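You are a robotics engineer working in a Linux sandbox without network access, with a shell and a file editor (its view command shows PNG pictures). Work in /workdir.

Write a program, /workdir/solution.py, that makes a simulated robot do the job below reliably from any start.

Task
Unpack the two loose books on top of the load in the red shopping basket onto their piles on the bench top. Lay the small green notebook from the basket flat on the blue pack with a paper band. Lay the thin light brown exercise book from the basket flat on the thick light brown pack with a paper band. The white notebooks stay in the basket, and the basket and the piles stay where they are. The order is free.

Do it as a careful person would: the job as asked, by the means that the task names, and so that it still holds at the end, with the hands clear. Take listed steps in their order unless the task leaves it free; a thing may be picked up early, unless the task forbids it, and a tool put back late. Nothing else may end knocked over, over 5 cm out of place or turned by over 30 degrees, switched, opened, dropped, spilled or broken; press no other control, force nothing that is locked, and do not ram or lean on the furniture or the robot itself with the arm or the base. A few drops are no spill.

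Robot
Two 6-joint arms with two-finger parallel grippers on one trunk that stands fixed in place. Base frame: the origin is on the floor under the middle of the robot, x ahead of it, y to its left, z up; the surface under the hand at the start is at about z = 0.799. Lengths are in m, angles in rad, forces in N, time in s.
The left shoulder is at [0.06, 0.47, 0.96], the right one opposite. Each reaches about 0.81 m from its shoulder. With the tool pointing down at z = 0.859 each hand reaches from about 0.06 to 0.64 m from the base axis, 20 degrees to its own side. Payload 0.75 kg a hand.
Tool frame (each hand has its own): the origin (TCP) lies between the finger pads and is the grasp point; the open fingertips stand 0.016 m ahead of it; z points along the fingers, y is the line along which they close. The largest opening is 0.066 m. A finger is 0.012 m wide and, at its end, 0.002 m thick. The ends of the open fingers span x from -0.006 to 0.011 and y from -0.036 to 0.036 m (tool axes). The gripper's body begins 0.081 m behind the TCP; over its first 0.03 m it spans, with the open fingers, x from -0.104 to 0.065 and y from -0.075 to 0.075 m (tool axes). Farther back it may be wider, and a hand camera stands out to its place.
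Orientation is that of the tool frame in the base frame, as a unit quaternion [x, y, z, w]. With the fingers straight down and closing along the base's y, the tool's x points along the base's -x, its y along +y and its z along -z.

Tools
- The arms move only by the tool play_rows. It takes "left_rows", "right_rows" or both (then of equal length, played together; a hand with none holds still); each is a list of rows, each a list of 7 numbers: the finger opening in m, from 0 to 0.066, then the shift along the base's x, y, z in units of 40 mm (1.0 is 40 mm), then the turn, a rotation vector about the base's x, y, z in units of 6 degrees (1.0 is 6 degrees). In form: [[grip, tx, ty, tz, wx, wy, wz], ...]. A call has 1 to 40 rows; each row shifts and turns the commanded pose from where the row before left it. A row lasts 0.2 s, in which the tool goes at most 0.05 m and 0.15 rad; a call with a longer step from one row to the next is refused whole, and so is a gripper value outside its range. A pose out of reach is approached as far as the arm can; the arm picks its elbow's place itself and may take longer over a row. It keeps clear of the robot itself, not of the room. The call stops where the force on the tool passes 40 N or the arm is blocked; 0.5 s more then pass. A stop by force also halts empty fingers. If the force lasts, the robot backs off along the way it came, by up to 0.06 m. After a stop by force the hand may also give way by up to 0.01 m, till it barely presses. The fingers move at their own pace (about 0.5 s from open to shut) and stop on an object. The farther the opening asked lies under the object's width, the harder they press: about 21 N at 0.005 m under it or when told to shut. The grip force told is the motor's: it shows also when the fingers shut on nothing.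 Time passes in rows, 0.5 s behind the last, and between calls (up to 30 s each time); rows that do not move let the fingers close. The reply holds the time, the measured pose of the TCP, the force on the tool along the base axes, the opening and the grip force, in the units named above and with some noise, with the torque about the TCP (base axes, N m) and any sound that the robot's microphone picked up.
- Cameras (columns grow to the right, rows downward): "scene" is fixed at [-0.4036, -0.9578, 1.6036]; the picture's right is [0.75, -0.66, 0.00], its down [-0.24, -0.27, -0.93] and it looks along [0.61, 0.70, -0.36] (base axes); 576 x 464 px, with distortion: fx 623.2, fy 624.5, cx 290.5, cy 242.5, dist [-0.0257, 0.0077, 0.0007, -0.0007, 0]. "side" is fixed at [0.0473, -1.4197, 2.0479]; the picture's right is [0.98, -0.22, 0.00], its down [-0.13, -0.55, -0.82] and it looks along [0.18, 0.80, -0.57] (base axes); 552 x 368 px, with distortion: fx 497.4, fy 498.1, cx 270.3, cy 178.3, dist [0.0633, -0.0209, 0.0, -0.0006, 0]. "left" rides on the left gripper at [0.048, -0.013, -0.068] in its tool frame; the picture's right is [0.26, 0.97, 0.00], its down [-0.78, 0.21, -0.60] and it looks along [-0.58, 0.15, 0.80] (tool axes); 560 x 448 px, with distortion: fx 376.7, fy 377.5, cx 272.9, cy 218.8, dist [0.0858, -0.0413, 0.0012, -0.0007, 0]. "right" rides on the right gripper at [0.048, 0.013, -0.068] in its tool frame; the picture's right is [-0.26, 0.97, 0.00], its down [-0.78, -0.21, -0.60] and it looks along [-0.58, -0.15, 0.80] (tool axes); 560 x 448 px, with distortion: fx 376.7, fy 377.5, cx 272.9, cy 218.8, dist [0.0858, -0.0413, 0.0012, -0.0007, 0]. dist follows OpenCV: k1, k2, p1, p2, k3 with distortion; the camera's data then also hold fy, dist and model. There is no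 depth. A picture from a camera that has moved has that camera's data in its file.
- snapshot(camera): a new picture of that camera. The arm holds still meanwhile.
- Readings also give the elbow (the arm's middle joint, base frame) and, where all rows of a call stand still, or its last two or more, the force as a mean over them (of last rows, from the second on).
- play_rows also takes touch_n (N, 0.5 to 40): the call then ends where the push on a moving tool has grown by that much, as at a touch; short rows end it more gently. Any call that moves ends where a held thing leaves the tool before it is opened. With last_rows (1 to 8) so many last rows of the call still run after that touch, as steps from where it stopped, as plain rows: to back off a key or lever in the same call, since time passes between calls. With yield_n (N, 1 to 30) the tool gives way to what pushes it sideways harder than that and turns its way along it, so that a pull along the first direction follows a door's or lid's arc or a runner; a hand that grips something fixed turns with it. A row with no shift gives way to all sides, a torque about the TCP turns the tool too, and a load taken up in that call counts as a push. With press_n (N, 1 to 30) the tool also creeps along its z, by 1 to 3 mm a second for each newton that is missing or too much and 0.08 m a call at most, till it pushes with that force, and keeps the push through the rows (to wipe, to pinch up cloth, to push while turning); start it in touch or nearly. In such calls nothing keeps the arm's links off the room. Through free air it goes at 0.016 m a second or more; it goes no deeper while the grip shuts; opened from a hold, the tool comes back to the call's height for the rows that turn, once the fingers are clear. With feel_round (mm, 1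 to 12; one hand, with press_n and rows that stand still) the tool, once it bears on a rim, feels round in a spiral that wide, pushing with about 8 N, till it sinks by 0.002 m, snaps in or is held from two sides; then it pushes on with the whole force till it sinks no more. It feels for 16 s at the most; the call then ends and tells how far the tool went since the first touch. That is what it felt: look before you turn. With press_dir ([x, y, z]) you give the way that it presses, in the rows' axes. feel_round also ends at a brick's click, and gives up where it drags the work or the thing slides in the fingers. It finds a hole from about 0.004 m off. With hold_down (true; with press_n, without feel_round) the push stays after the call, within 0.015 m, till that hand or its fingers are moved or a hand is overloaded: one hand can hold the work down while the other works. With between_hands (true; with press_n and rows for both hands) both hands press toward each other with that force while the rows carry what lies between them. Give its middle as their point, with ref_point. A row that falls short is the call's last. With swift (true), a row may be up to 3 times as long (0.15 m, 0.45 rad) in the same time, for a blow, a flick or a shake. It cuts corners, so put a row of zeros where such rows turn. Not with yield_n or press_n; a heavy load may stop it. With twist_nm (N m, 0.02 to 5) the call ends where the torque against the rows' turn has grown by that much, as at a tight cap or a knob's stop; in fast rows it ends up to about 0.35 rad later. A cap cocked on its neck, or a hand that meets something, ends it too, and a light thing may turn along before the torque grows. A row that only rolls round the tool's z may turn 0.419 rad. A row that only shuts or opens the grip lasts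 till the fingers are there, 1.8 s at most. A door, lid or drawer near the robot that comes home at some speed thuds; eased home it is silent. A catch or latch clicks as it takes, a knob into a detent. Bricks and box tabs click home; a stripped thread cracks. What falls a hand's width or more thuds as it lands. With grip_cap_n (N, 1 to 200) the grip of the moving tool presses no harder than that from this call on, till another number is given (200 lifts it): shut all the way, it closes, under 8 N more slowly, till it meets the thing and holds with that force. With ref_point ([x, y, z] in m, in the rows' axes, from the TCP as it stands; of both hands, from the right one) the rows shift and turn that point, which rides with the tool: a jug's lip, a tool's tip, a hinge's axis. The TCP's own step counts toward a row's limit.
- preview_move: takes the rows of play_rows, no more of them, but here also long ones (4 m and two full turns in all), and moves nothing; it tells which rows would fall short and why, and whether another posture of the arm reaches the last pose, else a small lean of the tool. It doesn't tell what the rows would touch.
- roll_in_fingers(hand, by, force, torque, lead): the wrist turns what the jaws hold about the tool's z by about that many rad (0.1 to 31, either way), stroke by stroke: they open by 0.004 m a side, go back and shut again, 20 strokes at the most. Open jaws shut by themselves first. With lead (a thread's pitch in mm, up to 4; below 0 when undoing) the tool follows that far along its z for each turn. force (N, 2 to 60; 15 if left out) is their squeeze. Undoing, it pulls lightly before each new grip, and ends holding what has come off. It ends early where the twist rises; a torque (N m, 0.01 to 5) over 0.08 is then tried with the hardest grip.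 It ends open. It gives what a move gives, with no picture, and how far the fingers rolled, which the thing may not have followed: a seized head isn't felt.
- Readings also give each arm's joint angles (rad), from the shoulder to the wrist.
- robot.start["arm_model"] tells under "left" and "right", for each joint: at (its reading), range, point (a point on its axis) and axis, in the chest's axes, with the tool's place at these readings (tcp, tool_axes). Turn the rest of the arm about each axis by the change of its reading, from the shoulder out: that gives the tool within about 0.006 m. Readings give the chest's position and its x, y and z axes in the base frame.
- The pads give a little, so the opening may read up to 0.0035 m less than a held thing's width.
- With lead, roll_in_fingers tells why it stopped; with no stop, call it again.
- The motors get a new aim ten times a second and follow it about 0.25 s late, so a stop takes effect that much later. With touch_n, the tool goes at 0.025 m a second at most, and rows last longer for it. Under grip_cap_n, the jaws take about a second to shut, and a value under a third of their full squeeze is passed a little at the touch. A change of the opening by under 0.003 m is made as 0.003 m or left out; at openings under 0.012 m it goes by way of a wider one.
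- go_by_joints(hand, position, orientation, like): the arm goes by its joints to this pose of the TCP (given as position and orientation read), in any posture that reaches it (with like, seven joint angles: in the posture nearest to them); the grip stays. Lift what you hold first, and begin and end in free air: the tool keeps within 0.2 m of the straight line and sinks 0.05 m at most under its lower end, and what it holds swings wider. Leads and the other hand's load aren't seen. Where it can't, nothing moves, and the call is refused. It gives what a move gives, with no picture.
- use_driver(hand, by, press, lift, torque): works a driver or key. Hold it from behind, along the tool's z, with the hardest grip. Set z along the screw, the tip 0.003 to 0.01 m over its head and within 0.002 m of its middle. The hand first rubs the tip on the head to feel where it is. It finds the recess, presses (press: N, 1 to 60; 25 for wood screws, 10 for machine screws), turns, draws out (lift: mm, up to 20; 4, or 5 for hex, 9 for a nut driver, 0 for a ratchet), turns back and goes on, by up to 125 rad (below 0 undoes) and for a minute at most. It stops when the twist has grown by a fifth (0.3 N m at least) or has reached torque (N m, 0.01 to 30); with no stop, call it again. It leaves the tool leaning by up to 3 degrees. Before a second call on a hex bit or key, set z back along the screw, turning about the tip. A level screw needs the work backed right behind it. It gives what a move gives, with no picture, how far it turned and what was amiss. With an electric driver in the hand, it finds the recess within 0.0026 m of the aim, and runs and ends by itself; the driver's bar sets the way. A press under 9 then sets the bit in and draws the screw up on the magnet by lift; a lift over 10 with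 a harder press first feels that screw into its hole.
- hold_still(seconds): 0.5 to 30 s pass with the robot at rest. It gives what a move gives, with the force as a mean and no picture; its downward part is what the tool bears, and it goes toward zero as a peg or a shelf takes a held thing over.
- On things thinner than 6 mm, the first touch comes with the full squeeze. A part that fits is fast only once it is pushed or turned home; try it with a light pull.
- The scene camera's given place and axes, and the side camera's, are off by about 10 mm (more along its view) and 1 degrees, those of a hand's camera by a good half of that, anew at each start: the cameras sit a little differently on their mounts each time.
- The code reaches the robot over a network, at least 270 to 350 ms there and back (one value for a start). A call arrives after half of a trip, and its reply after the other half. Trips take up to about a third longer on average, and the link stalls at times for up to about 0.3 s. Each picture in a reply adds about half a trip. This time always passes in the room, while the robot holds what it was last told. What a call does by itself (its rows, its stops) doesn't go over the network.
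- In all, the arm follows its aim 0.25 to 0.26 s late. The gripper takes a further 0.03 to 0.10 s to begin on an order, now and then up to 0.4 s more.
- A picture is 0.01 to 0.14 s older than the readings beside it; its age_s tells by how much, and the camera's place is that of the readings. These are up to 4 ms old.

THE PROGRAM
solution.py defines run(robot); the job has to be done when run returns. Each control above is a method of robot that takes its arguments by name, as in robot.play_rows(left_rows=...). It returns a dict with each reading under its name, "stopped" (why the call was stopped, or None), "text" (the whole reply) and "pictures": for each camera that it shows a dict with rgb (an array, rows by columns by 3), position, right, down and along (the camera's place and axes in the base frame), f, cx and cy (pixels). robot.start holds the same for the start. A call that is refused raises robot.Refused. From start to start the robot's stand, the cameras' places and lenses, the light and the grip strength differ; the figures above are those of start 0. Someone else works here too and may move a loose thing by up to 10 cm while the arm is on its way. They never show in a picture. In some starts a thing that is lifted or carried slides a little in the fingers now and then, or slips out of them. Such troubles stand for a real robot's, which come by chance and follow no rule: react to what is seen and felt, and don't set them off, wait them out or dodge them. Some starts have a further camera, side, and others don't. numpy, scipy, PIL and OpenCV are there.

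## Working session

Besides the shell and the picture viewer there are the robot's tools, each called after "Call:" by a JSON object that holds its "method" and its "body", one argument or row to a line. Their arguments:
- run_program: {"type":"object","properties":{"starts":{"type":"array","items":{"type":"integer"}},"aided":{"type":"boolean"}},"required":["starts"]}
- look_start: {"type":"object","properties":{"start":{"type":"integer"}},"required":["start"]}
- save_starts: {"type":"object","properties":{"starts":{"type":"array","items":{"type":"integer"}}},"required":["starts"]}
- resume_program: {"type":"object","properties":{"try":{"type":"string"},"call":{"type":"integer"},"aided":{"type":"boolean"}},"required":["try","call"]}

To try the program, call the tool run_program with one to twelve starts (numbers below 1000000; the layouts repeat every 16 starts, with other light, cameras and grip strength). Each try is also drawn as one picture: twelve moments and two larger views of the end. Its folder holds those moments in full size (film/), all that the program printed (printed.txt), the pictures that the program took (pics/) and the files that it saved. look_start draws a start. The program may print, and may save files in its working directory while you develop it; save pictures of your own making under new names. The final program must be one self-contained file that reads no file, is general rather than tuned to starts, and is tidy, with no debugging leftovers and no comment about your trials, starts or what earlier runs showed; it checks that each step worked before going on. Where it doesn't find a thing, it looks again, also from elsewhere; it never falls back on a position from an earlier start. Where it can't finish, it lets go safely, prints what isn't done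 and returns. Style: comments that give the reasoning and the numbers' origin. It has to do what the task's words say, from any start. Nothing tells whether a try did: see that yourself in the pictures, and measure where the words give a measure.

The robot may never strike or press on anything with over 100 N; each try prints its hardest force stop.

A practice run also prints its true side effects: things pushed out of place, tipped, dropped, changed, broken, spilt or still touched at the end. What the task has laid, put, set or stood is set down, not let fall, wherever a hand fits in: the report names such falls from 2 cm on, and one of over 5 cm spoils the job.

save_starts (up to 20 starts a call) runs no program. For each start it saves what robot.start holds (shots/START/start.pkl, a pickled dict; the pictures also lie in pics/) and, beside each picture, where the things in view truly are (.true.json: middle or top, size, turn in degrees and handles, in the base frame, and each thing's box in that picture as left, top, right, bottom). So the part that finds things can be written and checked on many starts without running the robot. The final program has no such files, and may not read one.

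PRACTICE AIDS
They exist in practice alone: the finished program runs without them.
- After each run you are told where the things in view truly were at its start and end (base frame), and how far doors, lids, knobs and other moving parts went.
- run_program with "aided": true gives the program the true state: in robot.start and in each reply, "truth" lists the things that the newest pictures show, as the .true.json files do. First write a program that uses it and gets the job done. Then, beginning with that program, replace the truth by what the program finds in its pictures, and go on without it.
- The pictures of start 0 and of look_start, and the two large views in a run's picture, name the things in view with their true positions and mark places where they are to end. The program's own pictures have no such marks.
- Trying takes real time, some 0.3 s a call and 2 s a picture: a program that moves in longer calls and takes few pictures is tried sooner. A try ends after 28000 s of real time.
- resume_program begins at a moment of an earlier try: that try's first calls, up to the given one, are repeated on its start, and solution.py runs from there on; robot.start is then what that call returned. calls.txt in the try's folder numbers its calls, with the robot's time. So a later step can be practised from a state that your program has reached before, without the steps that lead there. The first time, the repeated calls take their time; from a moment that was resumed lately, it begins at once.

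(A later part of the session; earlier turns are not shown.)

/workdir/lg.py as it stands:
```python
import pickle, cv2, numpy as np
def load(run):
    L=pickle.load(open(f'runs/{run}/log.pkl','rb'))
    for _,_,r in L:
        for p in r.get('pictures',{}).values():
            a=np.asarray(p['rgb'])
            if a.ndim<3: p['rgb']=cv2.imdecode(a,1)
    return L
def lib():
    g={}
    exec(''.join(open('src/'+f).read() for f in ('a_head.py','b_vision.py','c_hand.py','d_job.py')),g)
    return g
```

Call:
{"method": "run_program", "body": {
  "starts": [400,401,402,403,404,405,406,407,408,409,410,411]
}}

```text
start 400: the program ran to its end; ended at 211 s after 121 calls; force stops 0; side effects: none; picture: runs/034_start400/film.png
truly, at the start (base frame, m): small plain notebook middle [0.442, -0.024, 1.189], turned -90.0 degrees; small notebook pack of six middle [0.411, -0.334, 0.924], turned 0.0 degrees; exercise book middle [0.462, -0.023, 1.182], turned -90.0 degrees; exercise book pack of six middle [0.41, 0.296, 0.899], turned -90.0 degrees; notebook pack of five middle [0.431, -0.334, 0.887], turned -90.0 degrees; bench basket pull handle middle [0.53, 0.264, 1.025], turned to -0.0 degrees (shut 0.0, open 140.0); bench basket rear handle middle [0.531, -0.199, 1.161], turned to -0.0 degrees (shut 0.0, open 92.0); notebook pack of five middle [0.431, -0.334, 0.852], turned -90.0 degrees; notebook pack of four middle [0.43, 0.316, 0.859], turned 0.0 degrees; notebook pack of four middle [0.43, 0.366, 0.819], turned 0.0 degrees; bench basket front handle middle [0.53, 0.163, 1.161], turned to -0.0 degrees (shut 0.0, open 92.0); notebook pack of five middle [0.431, -0.334, 0.817], turned -90.0 degrees; bench basket rear left wheel middle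 [0.383, -0.197, 0.83], turned to -0.0 degrees (shut 0.0, open 360.0)
truly, at the end (base frame, m): small plain notebook middle [0.41, -0.342, 0.949], turned 1.0 degrees; small notebook pack of six middle [0.411, -0.333, 0.924], turned 0.0 degrees; exercise book middle [0.412, 0.296, 0.922], turned 180.0 degrees; exercise book pack of six middle [0.41, 0.296, 0.899], turned -90.0 degrees; bench basket rear handle middle [0.531, -0.199, 1.161], turned to -0.0 degrees (shut 0.0, open 92.0); bench basket pull handle middle [0.53, 0.264, 1.025], turned to -0.0 degrees (shut 0.0, open 140.0); bench basket front handle middle [0.53, 0.163, 1.161], turned to -0.0 degrees (shut 0.0, open 92.0); notebook pack of five middle [0.431, -0.333, 0.887], turned -90.0 degrees; notebook pack of four middle [0.43, 0.316, 0.859], turned 0.0 degrees; notebook pack of five middle [0.431, -0.333, 0.852], turned -90.0 degrees
truly, parts that move: bench basket pull handle turns from 0 (shut) to 140 (open) degrees: -0 at the start, -0 to -0 on the way, -0 at the end; bench basket rear handle turns from 0 (shut) to 92 (open) degrees: -0 at the start, -0 to -0 on the way, -0 at the end; bench basket front handle turns from 0 (shut) to 92 (open) degrees: -0 at the start, -0 to -0 on the way, -0 at the end; bench basket rear left wheel turns from 0 (shut) to 360 (open) degrees: -0 at the start, -0 to -0 on the way, -0 at the end; white grid notebook cover turns from 0 (shut) to 180 (open) degrees: -0 at the start, -0 to -0 on the way, -0 at the end; bench basket rear right wheel turns from 0 (shut) to 360 (open) degrees: -0 at the start, -0 to -0 on the way, -0 at the end; white ruled notebook cover turns from 0 (shut) to 180 (open) degrees: -0 at the start, -0 to -0 on the way, -0 at the end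; bench basket front left wheel turns from 0 (shut) to 360 (open) degrees: -0 at the start, -0 to -0 on the way, -0 at the end
The green notebook lies on the blue pack, 8 mm off its middle.
The exercise book lies on the brown pack, 2 mm off its middle.

start 401: the program ran to its end; ended at 233 s after 142 calls; force stops 0; side effects: none; picture: runs/034_start401/film.png
truly, at the start (base frame, m): small plain notebook middle [0.498, -0.019, 1.192], turned -93.0 degrees; small notebook pack of six middle [0.462, -0.328, 0.926], turned -3.0 degrees; exercise book middle [0.534, -0.012, 1.184], turned -93.0 degrees; exercise book pack of six middle [0.496, 0.301, 0.901], turned -93.0 degrees; notebook pack of five middle [0.482, -0.329, 0.888], turned -93.0 degrees; notebook pack of five middle [0.482, -0.329, 0.853], turned -93.0 degrees; bench basket rear handle middle [0.589, -0.201, 1.163], turned to -0.0 degrees (shut 0.0, open 92.0); notebook pack of four middle [0.517, 0.32, 0.861], turned -3.0 degrees; bench basket pull handle middle [0.614, 0.262, 1.026], turned to -0.0 degrees (shut 0.0, open 140.0); notebook pack of five middle [0.482, -0.329, 0.818], turned -93.0 degrees; notebook pack of four middle [0.52, 0.37, 0.821], turned -3.0 degrees; bench basket front handle middle [0.609, 0.161, 1.163], turned to -0.0 degrees (shut 0.0, open 92.0)
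truly, at the end (base frame, m): small plain notebook middle [0.466, -0.337, 0.951], turned -3.0 degrees; small notebook pack of six middle [0.462, -0.329, 0.926], turned -3.0 degrees; exercise book middle [0.495, 0.299, 0.924], turned 170.0 degrees; exercise book pack of six middle [0.504, 0.297, 0.901], turned -96.0 degrees; bench basket rear handle middle [0.589, -0.204, 1.163], turned to -0.0 degrees (shut 0.0, open 92.0); notebook pack of five middle [0.482, -0.329, 0.888], turned -93.0 degrees; bench basket pull handle middle [0.614, 0.258, 1.026], turned to -0.0 degrees (shut 0.0, open 140.0); bench basket front handle middle [0.608, 0.157, 1.163], turned to -0.0 degrees (shut 0.0, open 92.0); notebook pack of five middle [0.482, -0.329, 0.853], turned -93.0 degrees
truly, parts that move: bench basket rear handle turns from 0 (shut) to 92 (open) degrees: -0 at the start, -0 to -0 on the way, -0 at the end; bench basket pull handle turns from 0 (shut) to 140 (open) degrees: -0 at the start, -0 to -0 on the way, -0 at the end; bench basket front handle turns from 0 (shut) to 92 (open) degrees: -0 at the start, -0 to -0 on the way, -0 at the end; bench basket rear left wheel turns from 0 (shut) to 360 (open) degrees: -0 at the start, -0 to -0 on the way, -0 at the end; white grid notebook cover turns from 0 (shut) to 180 (open) degrees: -0 at the start, -0 to -0 on the way, -0 at the end; white ruled notebook cover turns from 0 (shut) to 180 (open) degrees: -0 at the start, -0 to -0 on the way, -0 at the end; bench basket rear right wheel turns from 0 (shut) to 360 (open) degrees: -0 at the start, -0 to -0 on the way, -0 at the end; bench basket front left wheel turns from 0 (shut) to 360 (open) degrees: -0 at the start, -0 to 6.3 on the way, 6.3 at the end
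Trouble: the green notebook's edge is not before the fingers.
Trouble: the green notebook is not seen lying on the blue pack.
Trouble: the green notebook is not seen lying on the blue pack.
Not done: the green notebook does not lie squarely on the blue pack.
The exercise book lies on the brown pack, 4 mm off its middle.

start 402: the program ran to its end; ended at 212 s after 123 calls; force stops 0; side effects: none; picture: runs/034_start402/film.png
truly, at the start (base frame, m): small plain notebook middle [0.533, 0.015, 1.185], turned -97.0 degrees; small notebook pack of six middle [0.465, -0.289, 0.92], turned -7.0 degrees; exercise book middle [0.553, 0.012, 1.178], turned -97.0 degrees; exercise book pack of six middle [0.538, 0.336, 0.895], turned -97.0 degrees; notebook pack of five middle [0.485, -0.292, 0.883], turned -97.0 degrees; notebook pack of five middle [0.485, -0.292, 0.848], turned -97.0 degrees; notebook pack of four middle [0.561, 0.354, 0.855], turned -7.0 degrees; bench basket pull handle middle [0.654, 0.29, 1.021], turned to -0.0 degrees (shut 0.0, open 140.0); bench basket rear handle middle [0.6, -0.17, 1.157], turned to -0.0 degrees (shut 0.0, open 92.0); notebook pack of five middle [0.485, -0.292, 0.813], turned -97.0 degrees; notebook pack of four middle [0.567, 0.403, 0.815], turned -7.0 degrees; bench basket front handle middle [0.642, 0.189, 1.157], turned to -0.0 degrees (shut 0.0, open 92.0)
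truly, at the end (base frame, m): small plain notebook middle [0.465, -0.298, 0.945], turned -7.0 degrees; small notebook pack of six middle [0.465, -0.289, 0.92], turned -7.0 degrees; exercise book middle [0.544, 0.336, 0.918], turned 173.0 degrees; exercise book pack of six middle [0.539, 0.336, 0.895], turned -97.0 degrees; bench basket rear handle middle [0.6, -0.17, 1.157], turned to -0.0 degrees (shut 0.0, open 92.0); bench basket pull handle middle [0.654, 0.29, 1.021], turned to -0.0 degrees (shut 0.0, open 140.0); bench basket front handle middle [0.642, 0.189, 1.157], turned to -0.0 degrees (shut 0.0, open 92.0); notebook pack of five middle [0.485, -0.292, 0.883], turned -97.0 degrees
truly, parts that move: bench basket pull handle turns from 0 (shut) to 140 (open) degrees: -0 at the start, -0 to -0 on the way, -0 at the end; bench basket rear handle turns from 0 (shut) to 92 (open) degrees: -0 at the start, -0 to -0 on the way, -0 at the end; bench basket front handle turns from 0 (shut) to 92 (open) degrees: -0 at the start, -0 to -0 on the way, -0 at the end; bench basket rear left wheel turns from 0 (shut) to 360 (open) degrees: -0 at the start, -0 to -0 on the way, -0 at the end; white grid notebook cover turns from 0 (shut) to 180 (open) degrees: -0 at the start, -0 to -0 on the way, -0 at the end; bench basket rear right wheel turns from 0 (shut) to 360 (open) degrees: -0 at the start, -0 to -0 on the way, -0 at the end; white grid notebook cover turns from 0 (shut) to 180 (open) degrees: -0 at the start, -0 to -0 on the way, -0 at the end; white ruled notebook cover turns from 0 (shut) to 180 (open) degrees: -0 at the start, -0 to -0 on the way, -0 at the end
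The green notebook lies on the blue pack, 9 mm off its middle.
The exercise book lies on the brown pack, 4 mm off its middle.

start 403: the program ran to its end; ended at 206 s after 125 calls; force stops 0; side effects: none; picture: runs/034_start403/film.png
truly, at the start (base frame, m): small plain notebook middle [0.494, -0.008, 1.198], turned -96.0 degrees; small notebook pack of six middle [0.441, -0.319, 0.932], turned -6.0 degrees; exercise book middle [0.526, -0.006, 1.19], turned -96.0 degrees; exercise book pack of six middle [0.501, 0.308, 0.907], turned -96.0 degrees; notebook pack of five middle [0.461, -0.321, 0.895], turned -96.0 degrees; notebook pack of five middle [0.461, -0.321, 0.86], turned -96.0 degrees; bench basket rear handle middle [0.573, -0.197, 1.169], turned to -0.0 degrees (shut 0.0, open 92.0); notebook pack of four middle [0.523, 0.326, 0.867], turned -6.0 degrees; bench basket pull handle middle [0.618, 0.264, 1.033], turned to -0.0 degrees (shut 0.0, open 140.0); notebook pack of five middle [0.461, -0.321, 0.825], turned -96.0 degrees; notebook pack of four middle [0.528, 0.376, 0.827], turned -6.0 degrees; bench basket front handle middle [0.608, 0.163, 1.169], turned to -0.0 degrees (shut 0.0, open 92.0); bench basket rear left wheel middle [0.426, -0.18, 0.838], turned to -0.0 degrees (shut 0.0, open 360.0)
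truly, at the end (base frame, m): small plain notebook middle [0.433, -0.328, 0.957], turned -6.0 degrees; small notebook pack of six middle [0.441, -0.319, 0.932], turned -6.0 degrees; exercise book middle [0.503, 0.309, 0.93], turned 174.0 degrees; exercise book pack of six middle [0.501, 0.308, 0.907], turned -96.0 degrees; bench basket rear handle middle [0.573, -0.197, 1.169], turned to -0.0 degrees (shut 0.0, open 92.0); notebook pack of five middle [0.461, -0.321, 0.895], turned -96.0 degrees; bench basket pull handle middle [0.618, 0.264, 1.033], turned to -0.0 degrees (shut 0.0, open 140.0); bench basket front handle middle [0.608, 0.163, 1.169], turned to -0.0 degrees (shut 0.0, open 92.0); notebook pack of five middle [0.461, -0.321, 0.86], turned -96.0 degrees; notebook pack of four middle [0.523, 0.326, 0.867], turned -6.0 degrees
truly, parts that move: bench basket rear handle turns from 0 (shut) to 92 (open) degrees: -0 at the start, -0 to -0 on the way, -0 at the end; bench basket pull handle turns from 0 (shut) to 140 (open) degrees: -0 at the start, -0 to -0 on the way, -0 at the end; bench basket front handle turns from 0 (shut) to 92 (open) degrees: -0 at the start, -0 to -0 on the way, -0 at the end; bench basket rear left wheel turns from 0 (shut) to 360 (open) degrees: -0 at the start, -0 to -0 on the way, -0 at the end; white grid notebook cover turns from 0 (shut) to 180 (open) degrees: -0 at the start, -0 to -0 on the way, -0 at the end; bench basket rear right wheel turns from 0 (shut) to 360 (open) degrees: -0 at the start, -0 to -0 on the way, -0 at the end; bench basket front left wheel turns from 0 (shut) to 360 (open) degrees: -0 at the start, -0 to -0 on the way, 0 at the end; bench basket front right wheel turns from 0 (shut) to 360 (open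) degrees: -0 at the start, -0 to -0 on the way, 0 at the end
The green notebook lies on the blue pack, 12 mm off its middle.
The exercise book lies on the brown pack, 1 mm off its middle.

start 404: the program ran to its end; ended at 198 s after 120 calls; force stops 0; side effects: none; picture: runs/034_start404/film.png
truly, at the start (base frame, m): small plain notebook middle [0.459, -0.027, 1.197], turned -94.0 degrees; small notebook pack of six middle [0.416, -0.34, 0.932], turned -4.0 degrees; exercise book middle [0.487, -0.034, 1.19], turned -94.0 degrees; exercise book pack of six middle [0.455, 0.289, 0.907], turned -94.0 degrees; notebook pack of five middle [0.436, -0.341, 0.894], turned -94.0 degrees; notebook pack of five middle [0.436, -0.341, 0.859], turned -94.0 degrees; bench basket rear handle middle [0.544, -0.214, 1.169], turned to -0.0 degrees (shut 0.0, open 92.0); bench basket pull handle middle [0.573, 0.249, 1.032], turned to -0.0 degrees (shut 0.0, open 140.0); notebook pack of four middle [0.476, 0.308, 0.867], turned -4.0 degrees; notebook pack of five middle [0.436, -0.341, 0.824], turned -94.0 degrees; notebook pack of four middle [0.479, 0.358, 0.827], turned -4.0 degrees; bench basket front handle middle [0.566, 0.148, 1.169], turned to -0.0 degrees (shut 0.0, open 92.0); bench basket rear left wheel middle [0.397, -0.201, 0.838], turned to -0.0 degrees (shut 0.0, open 360.0)
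truly, at the end (base frame, m): small plain notebook middle [0.415, -0.348, 0.957], turned -3.0 degrees; small notebook pack of six middle [0.416, -0.34, 0.932], turned -4.0 degrees; exercise book middle [0.456, 0.289, 0.93], turned 176.0 degrees; exercise book pack of six middle [0.455, 0.289, 0.907], turned -94.0 degrees; bench basket rear handle middle [0.544, -0.214, 1.169], turned to -0.0 degrees (shut 0.0, open 92.0); notebook pack of five middle [0.436, -0.341, 0.894], turned -94.0 degrees; bench basket pull handle middle [0.573, 0.249, 1.032], turned to -0.0 degrees (shut 0.0, open 140.0); bench basket front handle middle [0.566, 0.148, 1.169], turned to -0.0 degrees (shut 0.0, open 92.0); notebook pack of five middle [0.436, -0.341, 0.859], turned -94.0 degrees; notebook pack of four middle [0.476, 0.308, 0.867], turned -4.0 degrees
truly, parts that move: bench basket rear handle turns from 0 (shut) to 92 (open) degrees: -0 at the start, -0 to -0 on the way, -0 at the end; bench basket pull handle turns from 0 (shut) to 140 (open) degrees: -0 at the start, -0 to -0 on the way, -0 at the end; bench basket front handle turns from 0 (shut) to 92 (open) degrees: -0 at the start, -0 to -0 on the way, -0 at the end; bench basket rear left wheel turns from 0 (shut) to 360 (open) degrees: -0 at the start, -0 to -0 on the way, -0 at the end; white grid notebook cover turns from 0 (shut) to 180 (open) degrees: -0 at the start, -0 to -0 on the way, -0 at the end; white ruled notebook cover turns from 0 (shut) to 180 (open) degrees: -0 at the start, -0 to -0 on the way, -0 at the end; white grid notebook cover turns from 0 (shut) to 180 (open) degrees: -0 at the start, -0 to -0 on the way, -0 at the end; white grid notebook cover turns from 0 (shut) to 180 (open) degrees: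 -0 at the start, -0 to -0 on the way, -0 at the end
The green notebook lies on the blue pack, 7 mm off its middle.
The exercise book lies on the brown pack, 1 mm off its middle.

start 405: the program ran to its end; ended at 197 s after 119 calls; force stops 0; side effects: none; picture: runs/034_start405/film.png
truly, at the start (base frame, m): small plain notebook middle [0.506, -0.006, 1.188], turned -85.0 degrees; small notebook pack of six middle [0.499, -0.318, 0.922], turned 5.0 degrees; exercise book middle [0.526, -0.005, 1.18], turned -85.0 degrees; exercise book pack of six middle [0.448, 0.31, 0.897], turned -85.0 degrees; bench basket pull handle middle [0.571, 0.287, 1.023], turned to -0.0 degrees (shut 0.0, open 140.0); notebook pack of four middle [0.467, 0.332, 0.857], turned 5.0 degrees; notebook pack of five middle [0.519, -0.316, 0.885], turned -85.0 degrees; notebook pack of four middle [0.463, 0.381, 0.817], turned 5.0 degrees; bench basket front handle middle [0.579, 0.186, 1.159], turned to -0.0 degrees (shut 0.0, open 92.0); notebook pack of five middle [0.519, -0.316, 0.85], turned -85.0 degrees; bench basket rear handle middle [0.608, -0.175, 1.159], turned to -0.0 degrees (shut 0.0, open 92.0); notebook pack of five middle [0.519, -0.316, 0.815], turned -85.0 degrees
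truly, at the end (base frame, m): small plain notebook middle [0.501, -0.327, 0.947], turned 5.0 degrees; small notebook pack of six middle [0.499, -0.318, 0.922], turned 5.0 degrees; exercise book middle [0.451, 0.316, 0.92], turned -176.0 degrees; exercise book pack of six middle [0.448, 0.31, 0.897], turned -85.0 degrees; bench basket pull handle middle [0.571, 0.287, 1.023], turned to -0.0 degrees (shut 0.0, open 140.0); bench basket front handle middle [0.579, 0.186, 1.159], turned to -0.0 degrees (shut 0.0, open 92.0); bench basket rear handle middle [0.608, -0.175, 1.159], turned to -0.0 degrees (shut 0.0, open 92.0); notebook pack of four middle [0.467, 0.332, 0.857], turned 5.0 degrees; notebook pack of five middle [0.519, -0.316, 0.885], turned -85.0 degrees
truly, parts that move: bench basket pull handle turns from 0 (shut) to 140 (open) degrees: -0 at the start, -0 to -0 on the way, -0 at the end; bench basket front handle turns from 0 (shut) to 92 (open) degrees: -0 at the start, -0 to -0 on the way, -0 at the end; bench basket rear handle turns from 0 (shut) to 92 (open) degrees: -0 at the start, -0 to -0 on the way, -0 at the end; bench basket rear left wheel turns from 0 (shut) to 360 (open) degrees: -0 at the start, -0 to -0 on the way, -0 at the end; white grid notebook cover turns from 0 (shut) to 180 (open) degrees: -0 at the start, -0 to -0 on the way, -0 at the end; bench basket rear right wheel turns from 0 (shut) to 360 (open) degrees: -0 at the start, -0 to -0 on the way, -0 at the end; white ruled notebook cover turns from 0 (shut) to 180 (open) degrees: -0 at the start, -0 to -0 on the way, -0 at the end; bench basket front left wheel turns from 0 (shut) to 360 (open) degrees: -0 at the start, -0 to -0 on the way, -0 at the end
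The green notebook lies on the blue pack, 8 mm off its middle.
The exercise book lies on the brown pack, 2 mm off its middle.

start 406: the program ran to its end; ended at 203 s after 119 calls; force stops 0; side effects: none; picture: runs/034_start406/film.png
truly, at the start (base frame, m): small plain notebook middle [0.488, 0.023, 1.186], turned -93.0 degrees; small notebook pack of six middle [0.44, -0.285, 0.92], turned -3.0 degrees; exercise book middle [0.508, 0.022, 1.178], turned -93.0 degrees; exercise book pack of six middle [0.472, 0.344, 0.895], turned -93.0 degrees; bench basket pull handle middle [0.59, 0.306, 1.021], turned to -0.0 degrees (shut 0.0, open 140.0); notebook pack of five middle [0.46, -0.286, 0.883], turned -93.0 degrees; notebook pack of four middle [0.493, 0.363, 0.855], turned -3.0 degrees; bench basket front handle middle [0.585, 0.205, 1.157], turned to -0.0 degrees (shut 0.0, open 92.0); notebook pack of five middle [0.46, -0.286, 0.848], turned -93.0 degrees; notebook pack of four middle [0.495, 0.413, 0.815], turned -3.0 degrees; bench basket rear handle middle [0.567, -0.157, 1.157], turned to -0.0 degrees (shut 0.0, open 92.0); notebook pack of five middle [0.46, -0.286, 0.813], turned -93.0 degrees; bench basket front left wheel middle [0.437, 0.209, 0.826], turned to -0.0 degrees (shut 0.0, open 360.0)
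truly, at the end (base frame, m): small plain notebook middle [0.444, -0.293, 0.945], turned -3.0 degrees; small notebook pack of six middle [0.44, -0.285, 0.92], turned -3.0 degrees; exercise book middle [0.473, 0.344, 0.918], turned 176.0 degrees; exercise book pack of six middle [0.472, 0.344, 0.895], turned -93.0 degrees; bench basket pull handle middle [0.59, 0.306, 1.021], turned to -0.0 degrees (shut 0.0, open 140.0); bench basket front handle middle [0.585, 0.205, 1.157], turned to -0.0 degrees (shut 0.0, open 92.0); bench basket rear handle middle [0.567, -0.157, 1.157], turned to -0.0 degrees (shut 0.0, open 92.0); notebook pack of four middle [0.493, 0.363, 0.855], turned -3.0 degrees; notebook pack of five middle [0.46, -0.286, 0.883], turned -93.0 degrees
truly, parts that move: bench basket pull handle turns from 0 (shut) to 140 (open) degrees: -0 at the start, -0 to -0 on the way, -0 at the end; bench basket front handle turns from 0 (shut) to 92 (open) degrees: -0 at the start, -0 to -0 on the way, -0 at the end; bench basket rear handle turns from 0 (shut) to 92 (open) degrees: -0 at the start, -0 to -0 on the way, -0 at the end; bench basket front left wheel turns from 0 (shut) to 360 (open) degrees: -0 at the start, -0 to -0 on the way, -0 at the end; bench basket rear left wheel turns from 0 (shut) to 360 (open) degrees: -0 at the start, -0 to -0 on the way, -0 at the end; white grid notebook cover turns from 0 (shut) to 180 (open) degrees: -0 at the start, -0 to -0 on the way, -0 at the end; bench basket rear right wheel turns from 0 (shut) to 360 (open) degrees: -0 at the start, -0 to -0 on the way, -0 at the end; white grid notebook cover turns from 0 (shut) to 180 (open) degrees: -0 at the start, -0 to -0 on the way, -0 at the end
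The green notebook lies on the blue pack, 8 mm off its middle.
The exercise book lies on the brown pack, 2 mm off its middle.

start 407: the program ran to its end; ended at 197 s after 121 calls; force stops 0; side effects: none; picture: runs/034_start407/film.png
truly, at the start (base frame, m): small plain notebook middle [0.467, -0.032, 1.189], turned -92.0 degrees; small notebook pack of six middle [0.433, -0.346, 0.923], turned -2.0 degrees; exercise book middle [0.498, -0.028, 1.181], turned -92.0 degrees; exercise book pack of six middle [0.454, 0.284, 0.898], turned -92.0 degrees; notebook pack of five middle [0.453, -0.346, 0.885], turned -92.0 degrees; bench basket rear handle middle [0.557, -0.216, 1.16], turned to -0.0 degrees (shut 0.0, open 92.0); notebook pack of five middle [0.453, -0.346, 0.85], turned -92.0 degrees; bench basket pull handle middle [0.572, 0.247, 1.023], turned to -0.0 degrees (shut 0.0, open 140.0); notebook pack of four middle [0.474, 0.303, 0.858], turned -2.0 degrees; notebook pack of five middle [0.453, -0.346, 0.815], turned -92.0 degrees; notebook pack of four middle [0.476, 0.353, 0.818], turned -2.0 degrees; bench basket front handle middle [0.569, 0.146, 1.16], turned to -0.0 degrees (shut 0.0, open 92.0)
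truly, at the end (base frame, m): small plain notebook middle [0.431, -0.354, 0.948], turned -2.0 degrees; small notebook pack of six middle [0.433, -0.346, 0.923], turned -2.0 degrees; exercise book middle [0.459, 0.284, 0.921], turned 177.0 degrees; exercise book pack of six middle [0.454, 0.284, 0.898], turned -92.0 degrees; bench basket rear handle middle [0.557, -0.216, 1.16], turned to -0.0 degrees (shut 0.0, open 92.0); notebook pack of five middle [0.453, -0.346, 0.885], turned -92.0 degrees; bench basket pull handle middle [0.572, 0.247, 1.023], turned to -0.0 degrees (shut 0.0, open 140.0); bench basket front handle middle [0.569, 0.146, 1.16], turned to -0.0 degrees (shut 0.0, open 92.0); notebook pack of five middle [0.453, -0.346, 0.85], turned -92.0 degrees
truly, parts that move: bench basket rear handle turns from 0 (shut) to 92 (open) degrees: -0 at the start, -0 to -0 on the way, -0 at the end; bench basket pull handle turns from 0 (shut) to 140 (open) degrees: -0 at the start, -0 to -0 on the way, -0 at the end; bench basket front handle turns from 0 (shut) to 92 (open) degrees: -0 at the start, -0 to -0 on the way, -0 at the end; white grid notebook cover turns from 0 (shut) to 180 (open) degrees: -0 at the start, -0 to -0 on the way, -0 at the end; white ruled notebook cover turns from 0 (shut) to 180 (open) degrees: -0 at the start, -0 to -0 on the way, -0 at the end; white grid notebook cover turns from 0 (shut) to 180 (open) degrees: -0 at the start, -0 to -0 on the way, -0 at the end; white grid notebook cover turns from 0 (shut) to 180 (open) degrees: -0 at the start, -0 to -0 on the way, -0 at the end; white ruled notebook cover turns from 0 (shut) to 180 (open) degrees: -0 at the start, -0 to -0 on the way, -0 at the end
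The green notebook lies on the blue pack, 7 mm off its middle.
The exercise book lies on the brown pack, 4 mm off its middle.

start 408: the program ran to its end; ended at 205 s after 120 calls; force stops 0; side effects: none; picture: runs/034_start408/film.png
truly, at the start (base frame, m): small plain notebook middle [0.543, 0.012, 1.181], turned -86.0 degrees; small notebook pack of six middle [0.543, -0.304, 0.916], turned 4.0 degrees; exercise book middle [0.572, 0.009, 1.174], turned -86.0 degrees; exercise book pack of six middle [0.496, 0.324, 0.891], turned -86.0 degrees; bench basket pull handle middle [0.618, 0.3, 1.016], turned to -0.0 degrees (shut 0.0, open 140.0); notebook pack of four middle [0.515, 0.345, 0.851], turned 4.0 degrees; notebook pack of four middle [0.511, 0.395, 0.811], turned 4.0 degrees; notebook pack of five middle [0.562, -0.303, 0.878], turned -86.0 degrees; bench basket front handle middle [0.626, 0.199, 1.153], turned to -0.0 degrees (shut 0.0, open 92.0); notebook pack of five middle [0.562, -0.303, 0.843], turned -86.0 degrees
truly, at the end (base frame, m): small plain notebook middle [0.542, -0.31, 0.941], turned 5.0 degrees; small notebook pack of six middle [0.543, -0.304, 0.916], turned 4.0 degrees; exercise book middle [0.503, 0.328, 0.914], turned -175.0 degrees; exercise book pack of six middle [0.496, 0.324, 0.891], turned -86.0 degrees; bench basket pull handle middle [0.618, 0.3, 1.016], turned to -0.0 degrees (shut 0.0, open 140.0); bench basket front handle middle [0.626, 0.199, 1.153], turned to -0.0 degrees (shut 0.0, open 92.0)
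truly, parts that move: bench basket pull handle turns from 0 (shut) to 140 (open) degrees: -0 at the start, -0 to -0 on the way, -0 at the end; bench basket front handle turns from 0 (shut) to 92 (open) degrees: -0 at the start, -0 to -0 on the way, -0 at the end; bench basket rear handle turns from 0 (shut) to 92 (open) degrees: -0 at the start, -0 to -0 on the way, -0 at the end; bench basket rear left wheel turns from 0 (shut) to 360 (open) degrees: -0 at the start, -0 to -0 on the way, 0 at the end; bench basket rear right wheel turns from 0 (shut) to 360 (open) degrees: -0 at the start, -0 to -0 on the way, 0 at the end; white grid notebook cover turns from 0 (shut) to 180 (open) degrees: -0 at the start, -0 to -0 on the way, -0 at the end; white ruled notebook cover turns from 0 (shut) to 180 (open) degrees: -0 at the start, -0 to -0 on the way, -0 at the end; white grid notebook cover turns from 0 (shut) to 180 (open) degrees: -0 at the start, -0 to -0 on the way, -0 at the end
The green notebook lies on the blue pack, 6 mm off its middle.
The exercise book lies on the brown pack, 6 mm off its middle.

start 409: the program ran to its end; ended at 205 s after 124 calls; force stops 0; side effects: none; picture: runs/034_start409/film.png
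truly, at the start (base frame, m): small plain notebook middle [0.507, -0.008, 1.191], turned -97.0 degrees; small notebook pack of six middle [0.448, -0.318, 0.926], turned -7.0 degrees; exercise book middle [0.535, -0.016, 1.184], turned -97.0 degrees; exercise book pack of six middle [0.52, 0.308, 0.901], turned -97.0 degrees; notebook pack of five middle [0.468, -0.32, 0.888], turned -97.0 degrees; notebook pack of five middle [0.468, -0.32, 0.853], turned -97.0 degrees; bench basket rear handle middle [0.582, -0.198, 1.163], turned to -0.0 degrees (shut 0.0, open 92.0); notebook pack of five middle [0.468, -0.32, 0.818], turned -97.0 degrees; notebook pack of four middle [0.542, 0.326, 0.861], turned -7.0 degrees; bench basket pull handle middle [0.635, 0.262, 1.026], turned to -0.0 degrees (shut 0.0, open 140.0); notebook pack of four middle [0.548, 0.375, 0.821], turned -7.0 degrees; bench basket front handle middle [0.624, 0.161, 1.163], turned to -0.0 degrees (shut 0.0, open 92.0)
truly, at the end (base frame, m): small plain notebook middle [0.446, -0.328, 0.951], turned -6.0 degrees; small notebook pack of six middle [0.448, -0.318, 0.926], turned -7.0 degrees; exercise book middle [0.524, 0.309, 0.923], turned 173.0 degrees; exercise book pack of six middle [0.52, 0.308, 0.901], turned -97.0 degrees; bench basket rear handle middle [0.582, -0.198, 1.163], turned to -0.0 degrees (shut 0.0, open 92.0); notebook pack of five middle [0.468, -0.32, 0.888], turned -97.0 degrees; bench basket pull handle middle [0.635, 0.262, 1.026], turned to -0.0 degrees (shut 0.0, open 140.0); notebook pack of five middle [0.468, -0.32, 0.853], turned -97.0 degrees; bench basket front handle middle [0.624, 0.161, 1.163], turned to -0.0 degrees (shut 0.0, open 92.0)
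truly, parts that move: bench basket rear handle turns from 0 (shut) to 92 (open) degrees: -0 at the start, -0 to -0 on the way, -0 at the end; bench basket pull handle turns from 0 (shut) to 140 (open) degrees: -0 at the start, -0 to -0 on the way, -0 at the end; bench basket front handle turns from 0 (shut) to 92 (open) degrees: -0 at the start, -0 to -0 on the way, -0 at the end; bench basket rear left wheel turns from 0 (shut) to 360 (open) degrees: -0 at the start, -0 to -0 on the way, -0 at the end; white grid notebook cover turns from 0 (shut) to 180 (open) degrees: -0 at the start, -0 to -0 on the way, -0 at the end; bench basket rear right wheel turns from 0 (shut) to 360 (open) degrees: -0 at the start, -0 to -0 on the way, -0 at the end; bench basket front left wheel turns from 0 (shut) to 360 (open) degrees: -0 at the start, -0 to -0 on the way, -0 at the end; bench basket front right wheel turns from 0 (shut) to 360 (open) degrees: -0 at the start, -0 to -0 on the way, -0 at the end
The green notebook lies on the blue pack, 11 mm off its middle.
The exercise book lies on the brown pack, 1 mm off its middle.

start 410: the program ran to its end; ended at 204 s after 118 calls; force stops 0; side effects: none; picture: runs/034_start410/film.png
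truly, at the start (base frame, m): small plain notebook middle [0.509, 0.002, 1.191], turned -94.0 degrees; small notebook pack of six middle [0.455, -0.305, 0.926], turned -4.0 degrees; exercise book middle [0.529, 0.0, 1.183], turned -94.0 degrees; exercise book pack of six middle [0.5, 0.323, 0.901], turned -94.0 degrees; notebook pack of five middle [0.475, -0.306, 0.888], turned -94.0 degrees; notebook pack of five middle [0.475, -0.306, 0.853], turned -94.0 degrees; bench basket pull handle middle [0.618, 0.282, 1.026], turned to -0.0 degrees (shut 0.0, open 140.0); notebook pack of four middle [0.522, 0.342, 0.861], turned -4.0 degrees; bench basket rear handle middle [0.584, -0.18, 1.163], turned to -0.0 degrees (shut 0.0, open 92.0); notebook pack of four middle [0.525, 0.392, 0.821], turned -4.0 degrees; notebook pack of five middle [0.475, -0.306, 0.818], turned -94.0 degrees; bench basket front handle middle [0.61, 0.181, 1.163], turned to -0.0 degrees (shut 0.0, open 92.0)
truly, at the end (base frame, m): small plain notebook middle [0.456, -0.313, 0.951], turned -4.0 degrees; small notebook pack of six middle [0.455, -0.305, 0.926], turned -4.0 degrees; exercise book middle [0.503, 0.322, 0.923], turned 175.0 degrees; exercise book pack of six middle [0.5, 0.323, 0.901], turned -94.0 degrees; bench basket rear handle middle [0.584, -0.18, 1.163], turned to -0.0 degrees (shut 0.0, open 92.0); bench basket pull handle middle [0.618, 0.282, 1.026], turned to -0.0 degrees (shut 0.0, open 140.0); bench basket front handle middle [0.61, 0.181, 1.163], turned to -0.0 degrees (shut 0.0, open 92.0); notebook pack of five middle [0.475, -0.306, 0.888], turned -94.0 degrees; notebook pack of four middle [0.522, 0.342, 0.861], turned -4.0 degrees
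truly, parts that move: bench basket pull handle turns from 0 (shut) to 140 (open) degrees: -0 at the start, -0 to -0 on the way, -0 at the end; bench basket rear handle turns from 0 (shut) to 92 (open) degrees: -0 at the start, -0 to -0 on the way, -0 at the end; bench basket front handle turns from 0 (shut) to 92 (open) degrees: -0 at the start, -0 to -0 on the way, -0 at the end; bench basket rear left wheel turns from 0 (shut) to 360 (open) degrees: -0 at the start, -0 to -0 on the way, -0 at the end; white grid notebook cover turns from 0 (shut) to 180 (open) degrees: -0 at the start, -0 to -0 on the way, -0 at the end; bench basket rear right wheel turns from 0 (shut) to 360 (open) degrees: -0 at the start, -0 to -0 on the way, -0 at the end; white ruled notebook cover turns from 0 (shut) to 180 (open) degrees: -0 at the start, -0 to -0 on the way, -0 at the end; bench basket front left wheel turns from 0 (shut) to 360 (open) degrees: -0 at the start, -0 to -0 on the way, -0 at the end
The green notebook lies on the blue pack, 9 mm off its middle.
The exercise book lies on the brown pack, 2 mm off its middle.

start 411: the program ran to its end; ended at 201 s after 118 calls; force stops 0; side effects: none; picture: runs/034_start411/film.png
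truly, at the start (base frame, m): small plain notebook middle [0.486, 0.015, 1.186], turned -92.0 degrees; small notebook pack of six middle [0.45, -0.299, 0.921], turned -2.0 degrees; exercise book middle [0.514, 0.008, 1.179], turned -92.0 degrees; exercise book pack of six middle [0.476, 0.33, 0.896], turned -92.0 degrees; notebook pack of five middle [0.47, -0.3, 0.883], turned -92.0 degrees; bench basket pull handle middle [0.594, 0.293, 1.021], turned to -0.0 degrees (shut 0.0, open 140.0); notebook pack of four middle [0.497, 0.35, 0.856], turned -2.0 degrees; notebook pack of five middle [0.47, -0.3, 0.848], turned -92.0 degrees; notebook pack of four middle [0.499, 0.4, 0.816], turned -2.0 degrees; bench basket front handle middle [0.59, 0.192, 1.158], turned to -0.0 degrees (shut 0.0, open 92.0); bench basket rear handle middle [0.575, -0.17, 1.158], turned to -0.0 degrees (shut 0.0, open 92.0); notebook pack of five middle [0.47, -0.3, 0.813], turned -92.0 degrees
truly, at the end (base frame, m): small plain notebook middle [0.451, -0.307, 0.946], turned -1.0 degrees; small notebook pack of six middle [0.45, -0.299, 0.921], turned -2.0 degrees; exercise book middle [0.481, 0.332, 0.918], turned 177.0 degrees; exercise book pack of six middle [0.476, 0.33, 0.896], turned -92.0 degrees; bench basket pull handle middle [0.594, 0.293, 1.021], turned to -0.0 degrees (shut 0.0, open 140.0); bench basket front handle middle [0.59, 0.192, 1.158], turned to -0.0 degrees (shut 0.0, open 92.0); bench basket rear handle middle [0.575, -0.17, 1.158], turned to -0.0 degrees (shut 0.0, open 92.0); notebook pack of five middle [0.47, -0.3, 0.883], turned -92.0 degrees; notebook pack of four middle [0.497, 0.35, 0.856], turned -2.0 degrees
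truly, parts that move: bench basket pull handle turns from 0 (shut) to 140 (open) degrees: -0 at the start, -0 to -0 on the way, -0 at the end; bench basket front handle turns from 0 (shut) to 92 (open) degrees: -0 at the start, -0 to -0 on the way, -0 at the end; bench basket rear handle turns from 0 (shut) to 92 (open) degrees: -0 at the start, -0 to -0 on the way, -0 at the end; bench basket rear left wheel turns from 0 (shut) to 360 (open) degrees: -0 at the start, -0 to -0 on the way, -0 at the end; white grid notebook cover turns from 0 (shut) to 180 (open) degrees: -0 at the start, -0 to -0 on the way, -0 at the end; bench basket rear right wheel turns from 0 (shut) to 360 (open) degrees: -0 at the start, -0 to -0 on the way, -0 at the end; bench basket front left wheel turns from 0 (shut) to 360 (open) degrees: -0 at the start, -0 to -0 on the way, -0 at the end; bench basket front right wheel turns from 0 (shut) to 360 (open) degrees: -0 at the start, -0 to -0 on the way, -0 at the end
The green notebook lies on the blue pack, 6 mm off its middle.
The exercise book lies on the brown pack, 4 mm off its middle.
```

```bash
cd /workdir && ls runs/034_start401 runs/034_start401/pics && cat runs/034_start401/calls.txt | cut -c1-150 | sed -n 1,150p; cat replay.py; cat show.py
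```

```text
runs/034_start401:
calls.txt
film
film.png
pics
printed.txt
solution.py

runs/034_start401/pics:
000_left.json
000_left.png
000_right.json
000_right.png
000_scene.json
000_scene.png
000_side.json
000_side.png
003_right.json
003_right.png
006_right.json
006_right.png
008_right.json
008_right.png
011_right.json
011_right.png
016_right.json
016_right.png
018_right.json
018_right.png
021_right.json
021_right.png
023_right.json
023_right.png
061_right.json
061_right.png
064_right.json
064_right.png
069_right.json
069_right.png
070_right.json
070_right.png
072_right.json
072_right.png
073_right.json
073_right.png
076_right.json
076_right.png
077_right.json
077_right.png
082_right.json
082_right.png
083_right.json
083_right.png
085_right.json
085_right.png
086_right.json
086_right.png
089_right.json
089_right.png
090_right.json
090_right.png
096_left.json
096_left.png
098_left.json
098_left.png
101_left.json
101_left.png
103_left.json
103_left.png
108_left.json
108_left.png
110_left.json
110_left.png
113_left.json
113_left.png
115_left.json
115_left.png
151_left.json
151_left.png
153_left.json
153_left.png
161_left.json
161_left.png
171_left.json
171_left.png
1 2.7 s go_by_joints
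2 4.9 s go_by_joints
3 5.3 s snapshot
4 7.1 s go_by_joints
5 7.5 s snapshot
6 9.5 s go_by_joints
7 9.9 s snapshot
8 11.5 s go_by_joints
9 11.8 s snapshot
10 14.0 s go_by_joints
11 18.5 s go_by_joints
12 21.2 s go_by_joints
13 21.6 s snapshot
14 23.4 s go_by_joints
15 23.8 s snapshot
16 26.1 s go_by_joints
17 26.4 s snapshot
18 28.3 s play_rows
19 28.7 s snapshot
20 30.8 s play_rows
21 32.4 s play_rows
22 34.1 s play_rows
23 35.7 s play_rows
24 37.2 s play_rows
25 38.9 s play_rows
26 40.9 s play_rows
27 42.6 s play_rows
28 44.3 s play_rows
29 46.0 s play_rows
30 47.6 s play_rows
31 49.1 s play_rows
32 50.9 s play_rows
33 53.0 s play_rows
34 55.3 s go_by_joints
35 58.5 s go_by_joints
36 61.2 s go_by_joints
37 63.0 s go_by_joints
38 65.9 s play_rows
39 67.6 s play_rows
40 69.5 s play_rows
41 71.4 s play_rows
42 73.8 s play_rows
43 76.3 s play_rows
44 79.1 s play_rows
45 81.0 s play_rows
46 83.5 s go_by_joints
47 83.8 s snapshot
48 85.9 s go_by_joints
49 86.3 s snapshot
50 87.7 s play_rows
51 90.1 s go_by_joints
52 92.0 s go_by_joints
53 92.4 s snapshot
54 93.0 s snapshot
55 94.7 s go_by_joints
56 95.0 s snapshot
57 95.7 s snapshot
58 97.6 s go_by_joints
59 98.0 s snapshot
60 98.6 s snapshot
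61 100.0 s play_rows
62 102.0 s go_by_joints
63 104.0 s go_by_joints
64 104.3 s snapshot
65 104.9 s snapshot
66 106.6 s go_by_joints
67 107.0 s snapshot
68 107.6 s snapshot
69 109.6 s go_by_joints
70 109.9 s snapshot
71 110.5 s snapshot
72 111.9 s play_rows
73 113.9 s go_by_joints
74 116.7 s go_by_joints
75 119.0 s go_by_joints
76 119.4 s snapshot
77 121.1 s go_by_joints
78 121.5 s snapshot
79 123.4 s go_by_joints
80 123.8 s snapshot
81 125.4 s go_by_joints
82 125.8 s snapshot
83 128.2 s go_by_joints
84 132.7 s go_by_joints
85 135.2 s go_by_joints
86 135.6 s snapshot
87 137.3 s go_by_joints
88 137.7 s snapshot
89 140.2 s go_by_joints
90 140.5 s snapshot
91 142.4 s play_rows
92 142.8 s snapshot
93 144.7 s play_rows
94 146.3 s play_rows
95 148.0 s play_rows
96 149.7 s play_rows
97 151.1 s play_rows
98 152.6 s play_rows
99 154.6 s play_rows
100 156.3 s play_rows
101 157.5 s play_rows
102 159.0 s play_rows
103 160.7 s play_rows
104 162.4 s play_rows
105 163.8 s play_rows
106 165.7 s play_rows
107 167.8 s play_rows
108 170.2 s go_by_joints
109 173.4 s go_by_joints
110 176.1 s go_by_joints
111 178.1 s go_by_joints
112 180.9 s play_rows
113 182.6 s play_rows
114 184.4 s play_rows
115 186.3 s play_rows
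116 188.6 s play_rows
117 191.2 s play_rows
118 194.1 s play_rows
119 196.0 s play_rows
120 198.7 s go_by_joints
121 199.0 s snapshot
122 200.8 s go_by_joints
123 201.2 s snapshot
124 202.9 s play_rows
125 205.6 s play_rows
126 207.4 s play_rows
127 209.1 s play_rows
128 210.9 s play_rows
129 212.6 s go_by_joints
130 212.9 s snapshot
131 214.9 s go_by_joints
132 216.8 s play_rows
133 218.4 s play_rows
134 222.3 s play_rows
135 224.3 s play_rows
136 226.8 s play_rows
137 228.6 s play_rows
138 230.1 s go_by_joints
139 230.4 s snapshot
140 233.0 s go_by_joints
# replays a log against the current source (call order must match)
import sys,os; from lg import *
L=load(sys.argv[1]); g={}
exec(''.join(open('src/'+f).read() for f in ('a_head.py','b_vision.py','c_hand.py','d_job.py','z_dev.py')),g)
class Rb:
    class Refused(Exception): pass
    start=L[0][2]; i=0
    def __getattr__(s,n):
        def call(**kw):
            if n=='snapshot':
                s.i+=1
                while not (L[s.i][0]==n and L[s.i][1]==kw): s.i+=1
            elif L[s.i+1][0]=='snapshot':
                j=s.i
                while L[j][0]=='snapshot': j-=1
                return dict(L[j][2])
            else: s.i+=1
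            if 'refused' in L[s.i][2]: raise s.Refused(L[s.i][2]['refused'])
            return L[s.i][2]
        return call
os.system('rm -rf v/replay; mkdir -p v/replay'); os.chdir('v/replay'); g['run'](Rb())
from lg import *
import sys
np.set_printoptions(precision=1,suppress=True,linewidth=200)
L=load(sys.argv[1]); a,b=map(int,sys.argv[2:4])
for i in range(a,min(b+1,len(L))):
    n,kw,r=L[i]
    if 'refused' in r: print(i,n,'refused'); continue
    if n=='snapshot': print(i,'snap'); continue
    h=kw.get('hand') or [k[:-5] for k in kw if k.endswith('_rows')][0]
    d=''
    if n=='play_rows':
        R=np.array(kw[h+'_rows']); d='%dr g%.0f d%s'%(len(R),R[0,0]*1000,R[:,1:4].sum(0)*40)
    print(i,'t%.1f'%r['t'],h[0],n[:4],d,'p',np.array(r[h+'_position'])*1000,'F',np.array(r[h+'_contact_force']),'o%.1f f%.0f'%(r[h+'_opening']*1000,r[h+'_finger_force']),r.get('stopped') or '')
```

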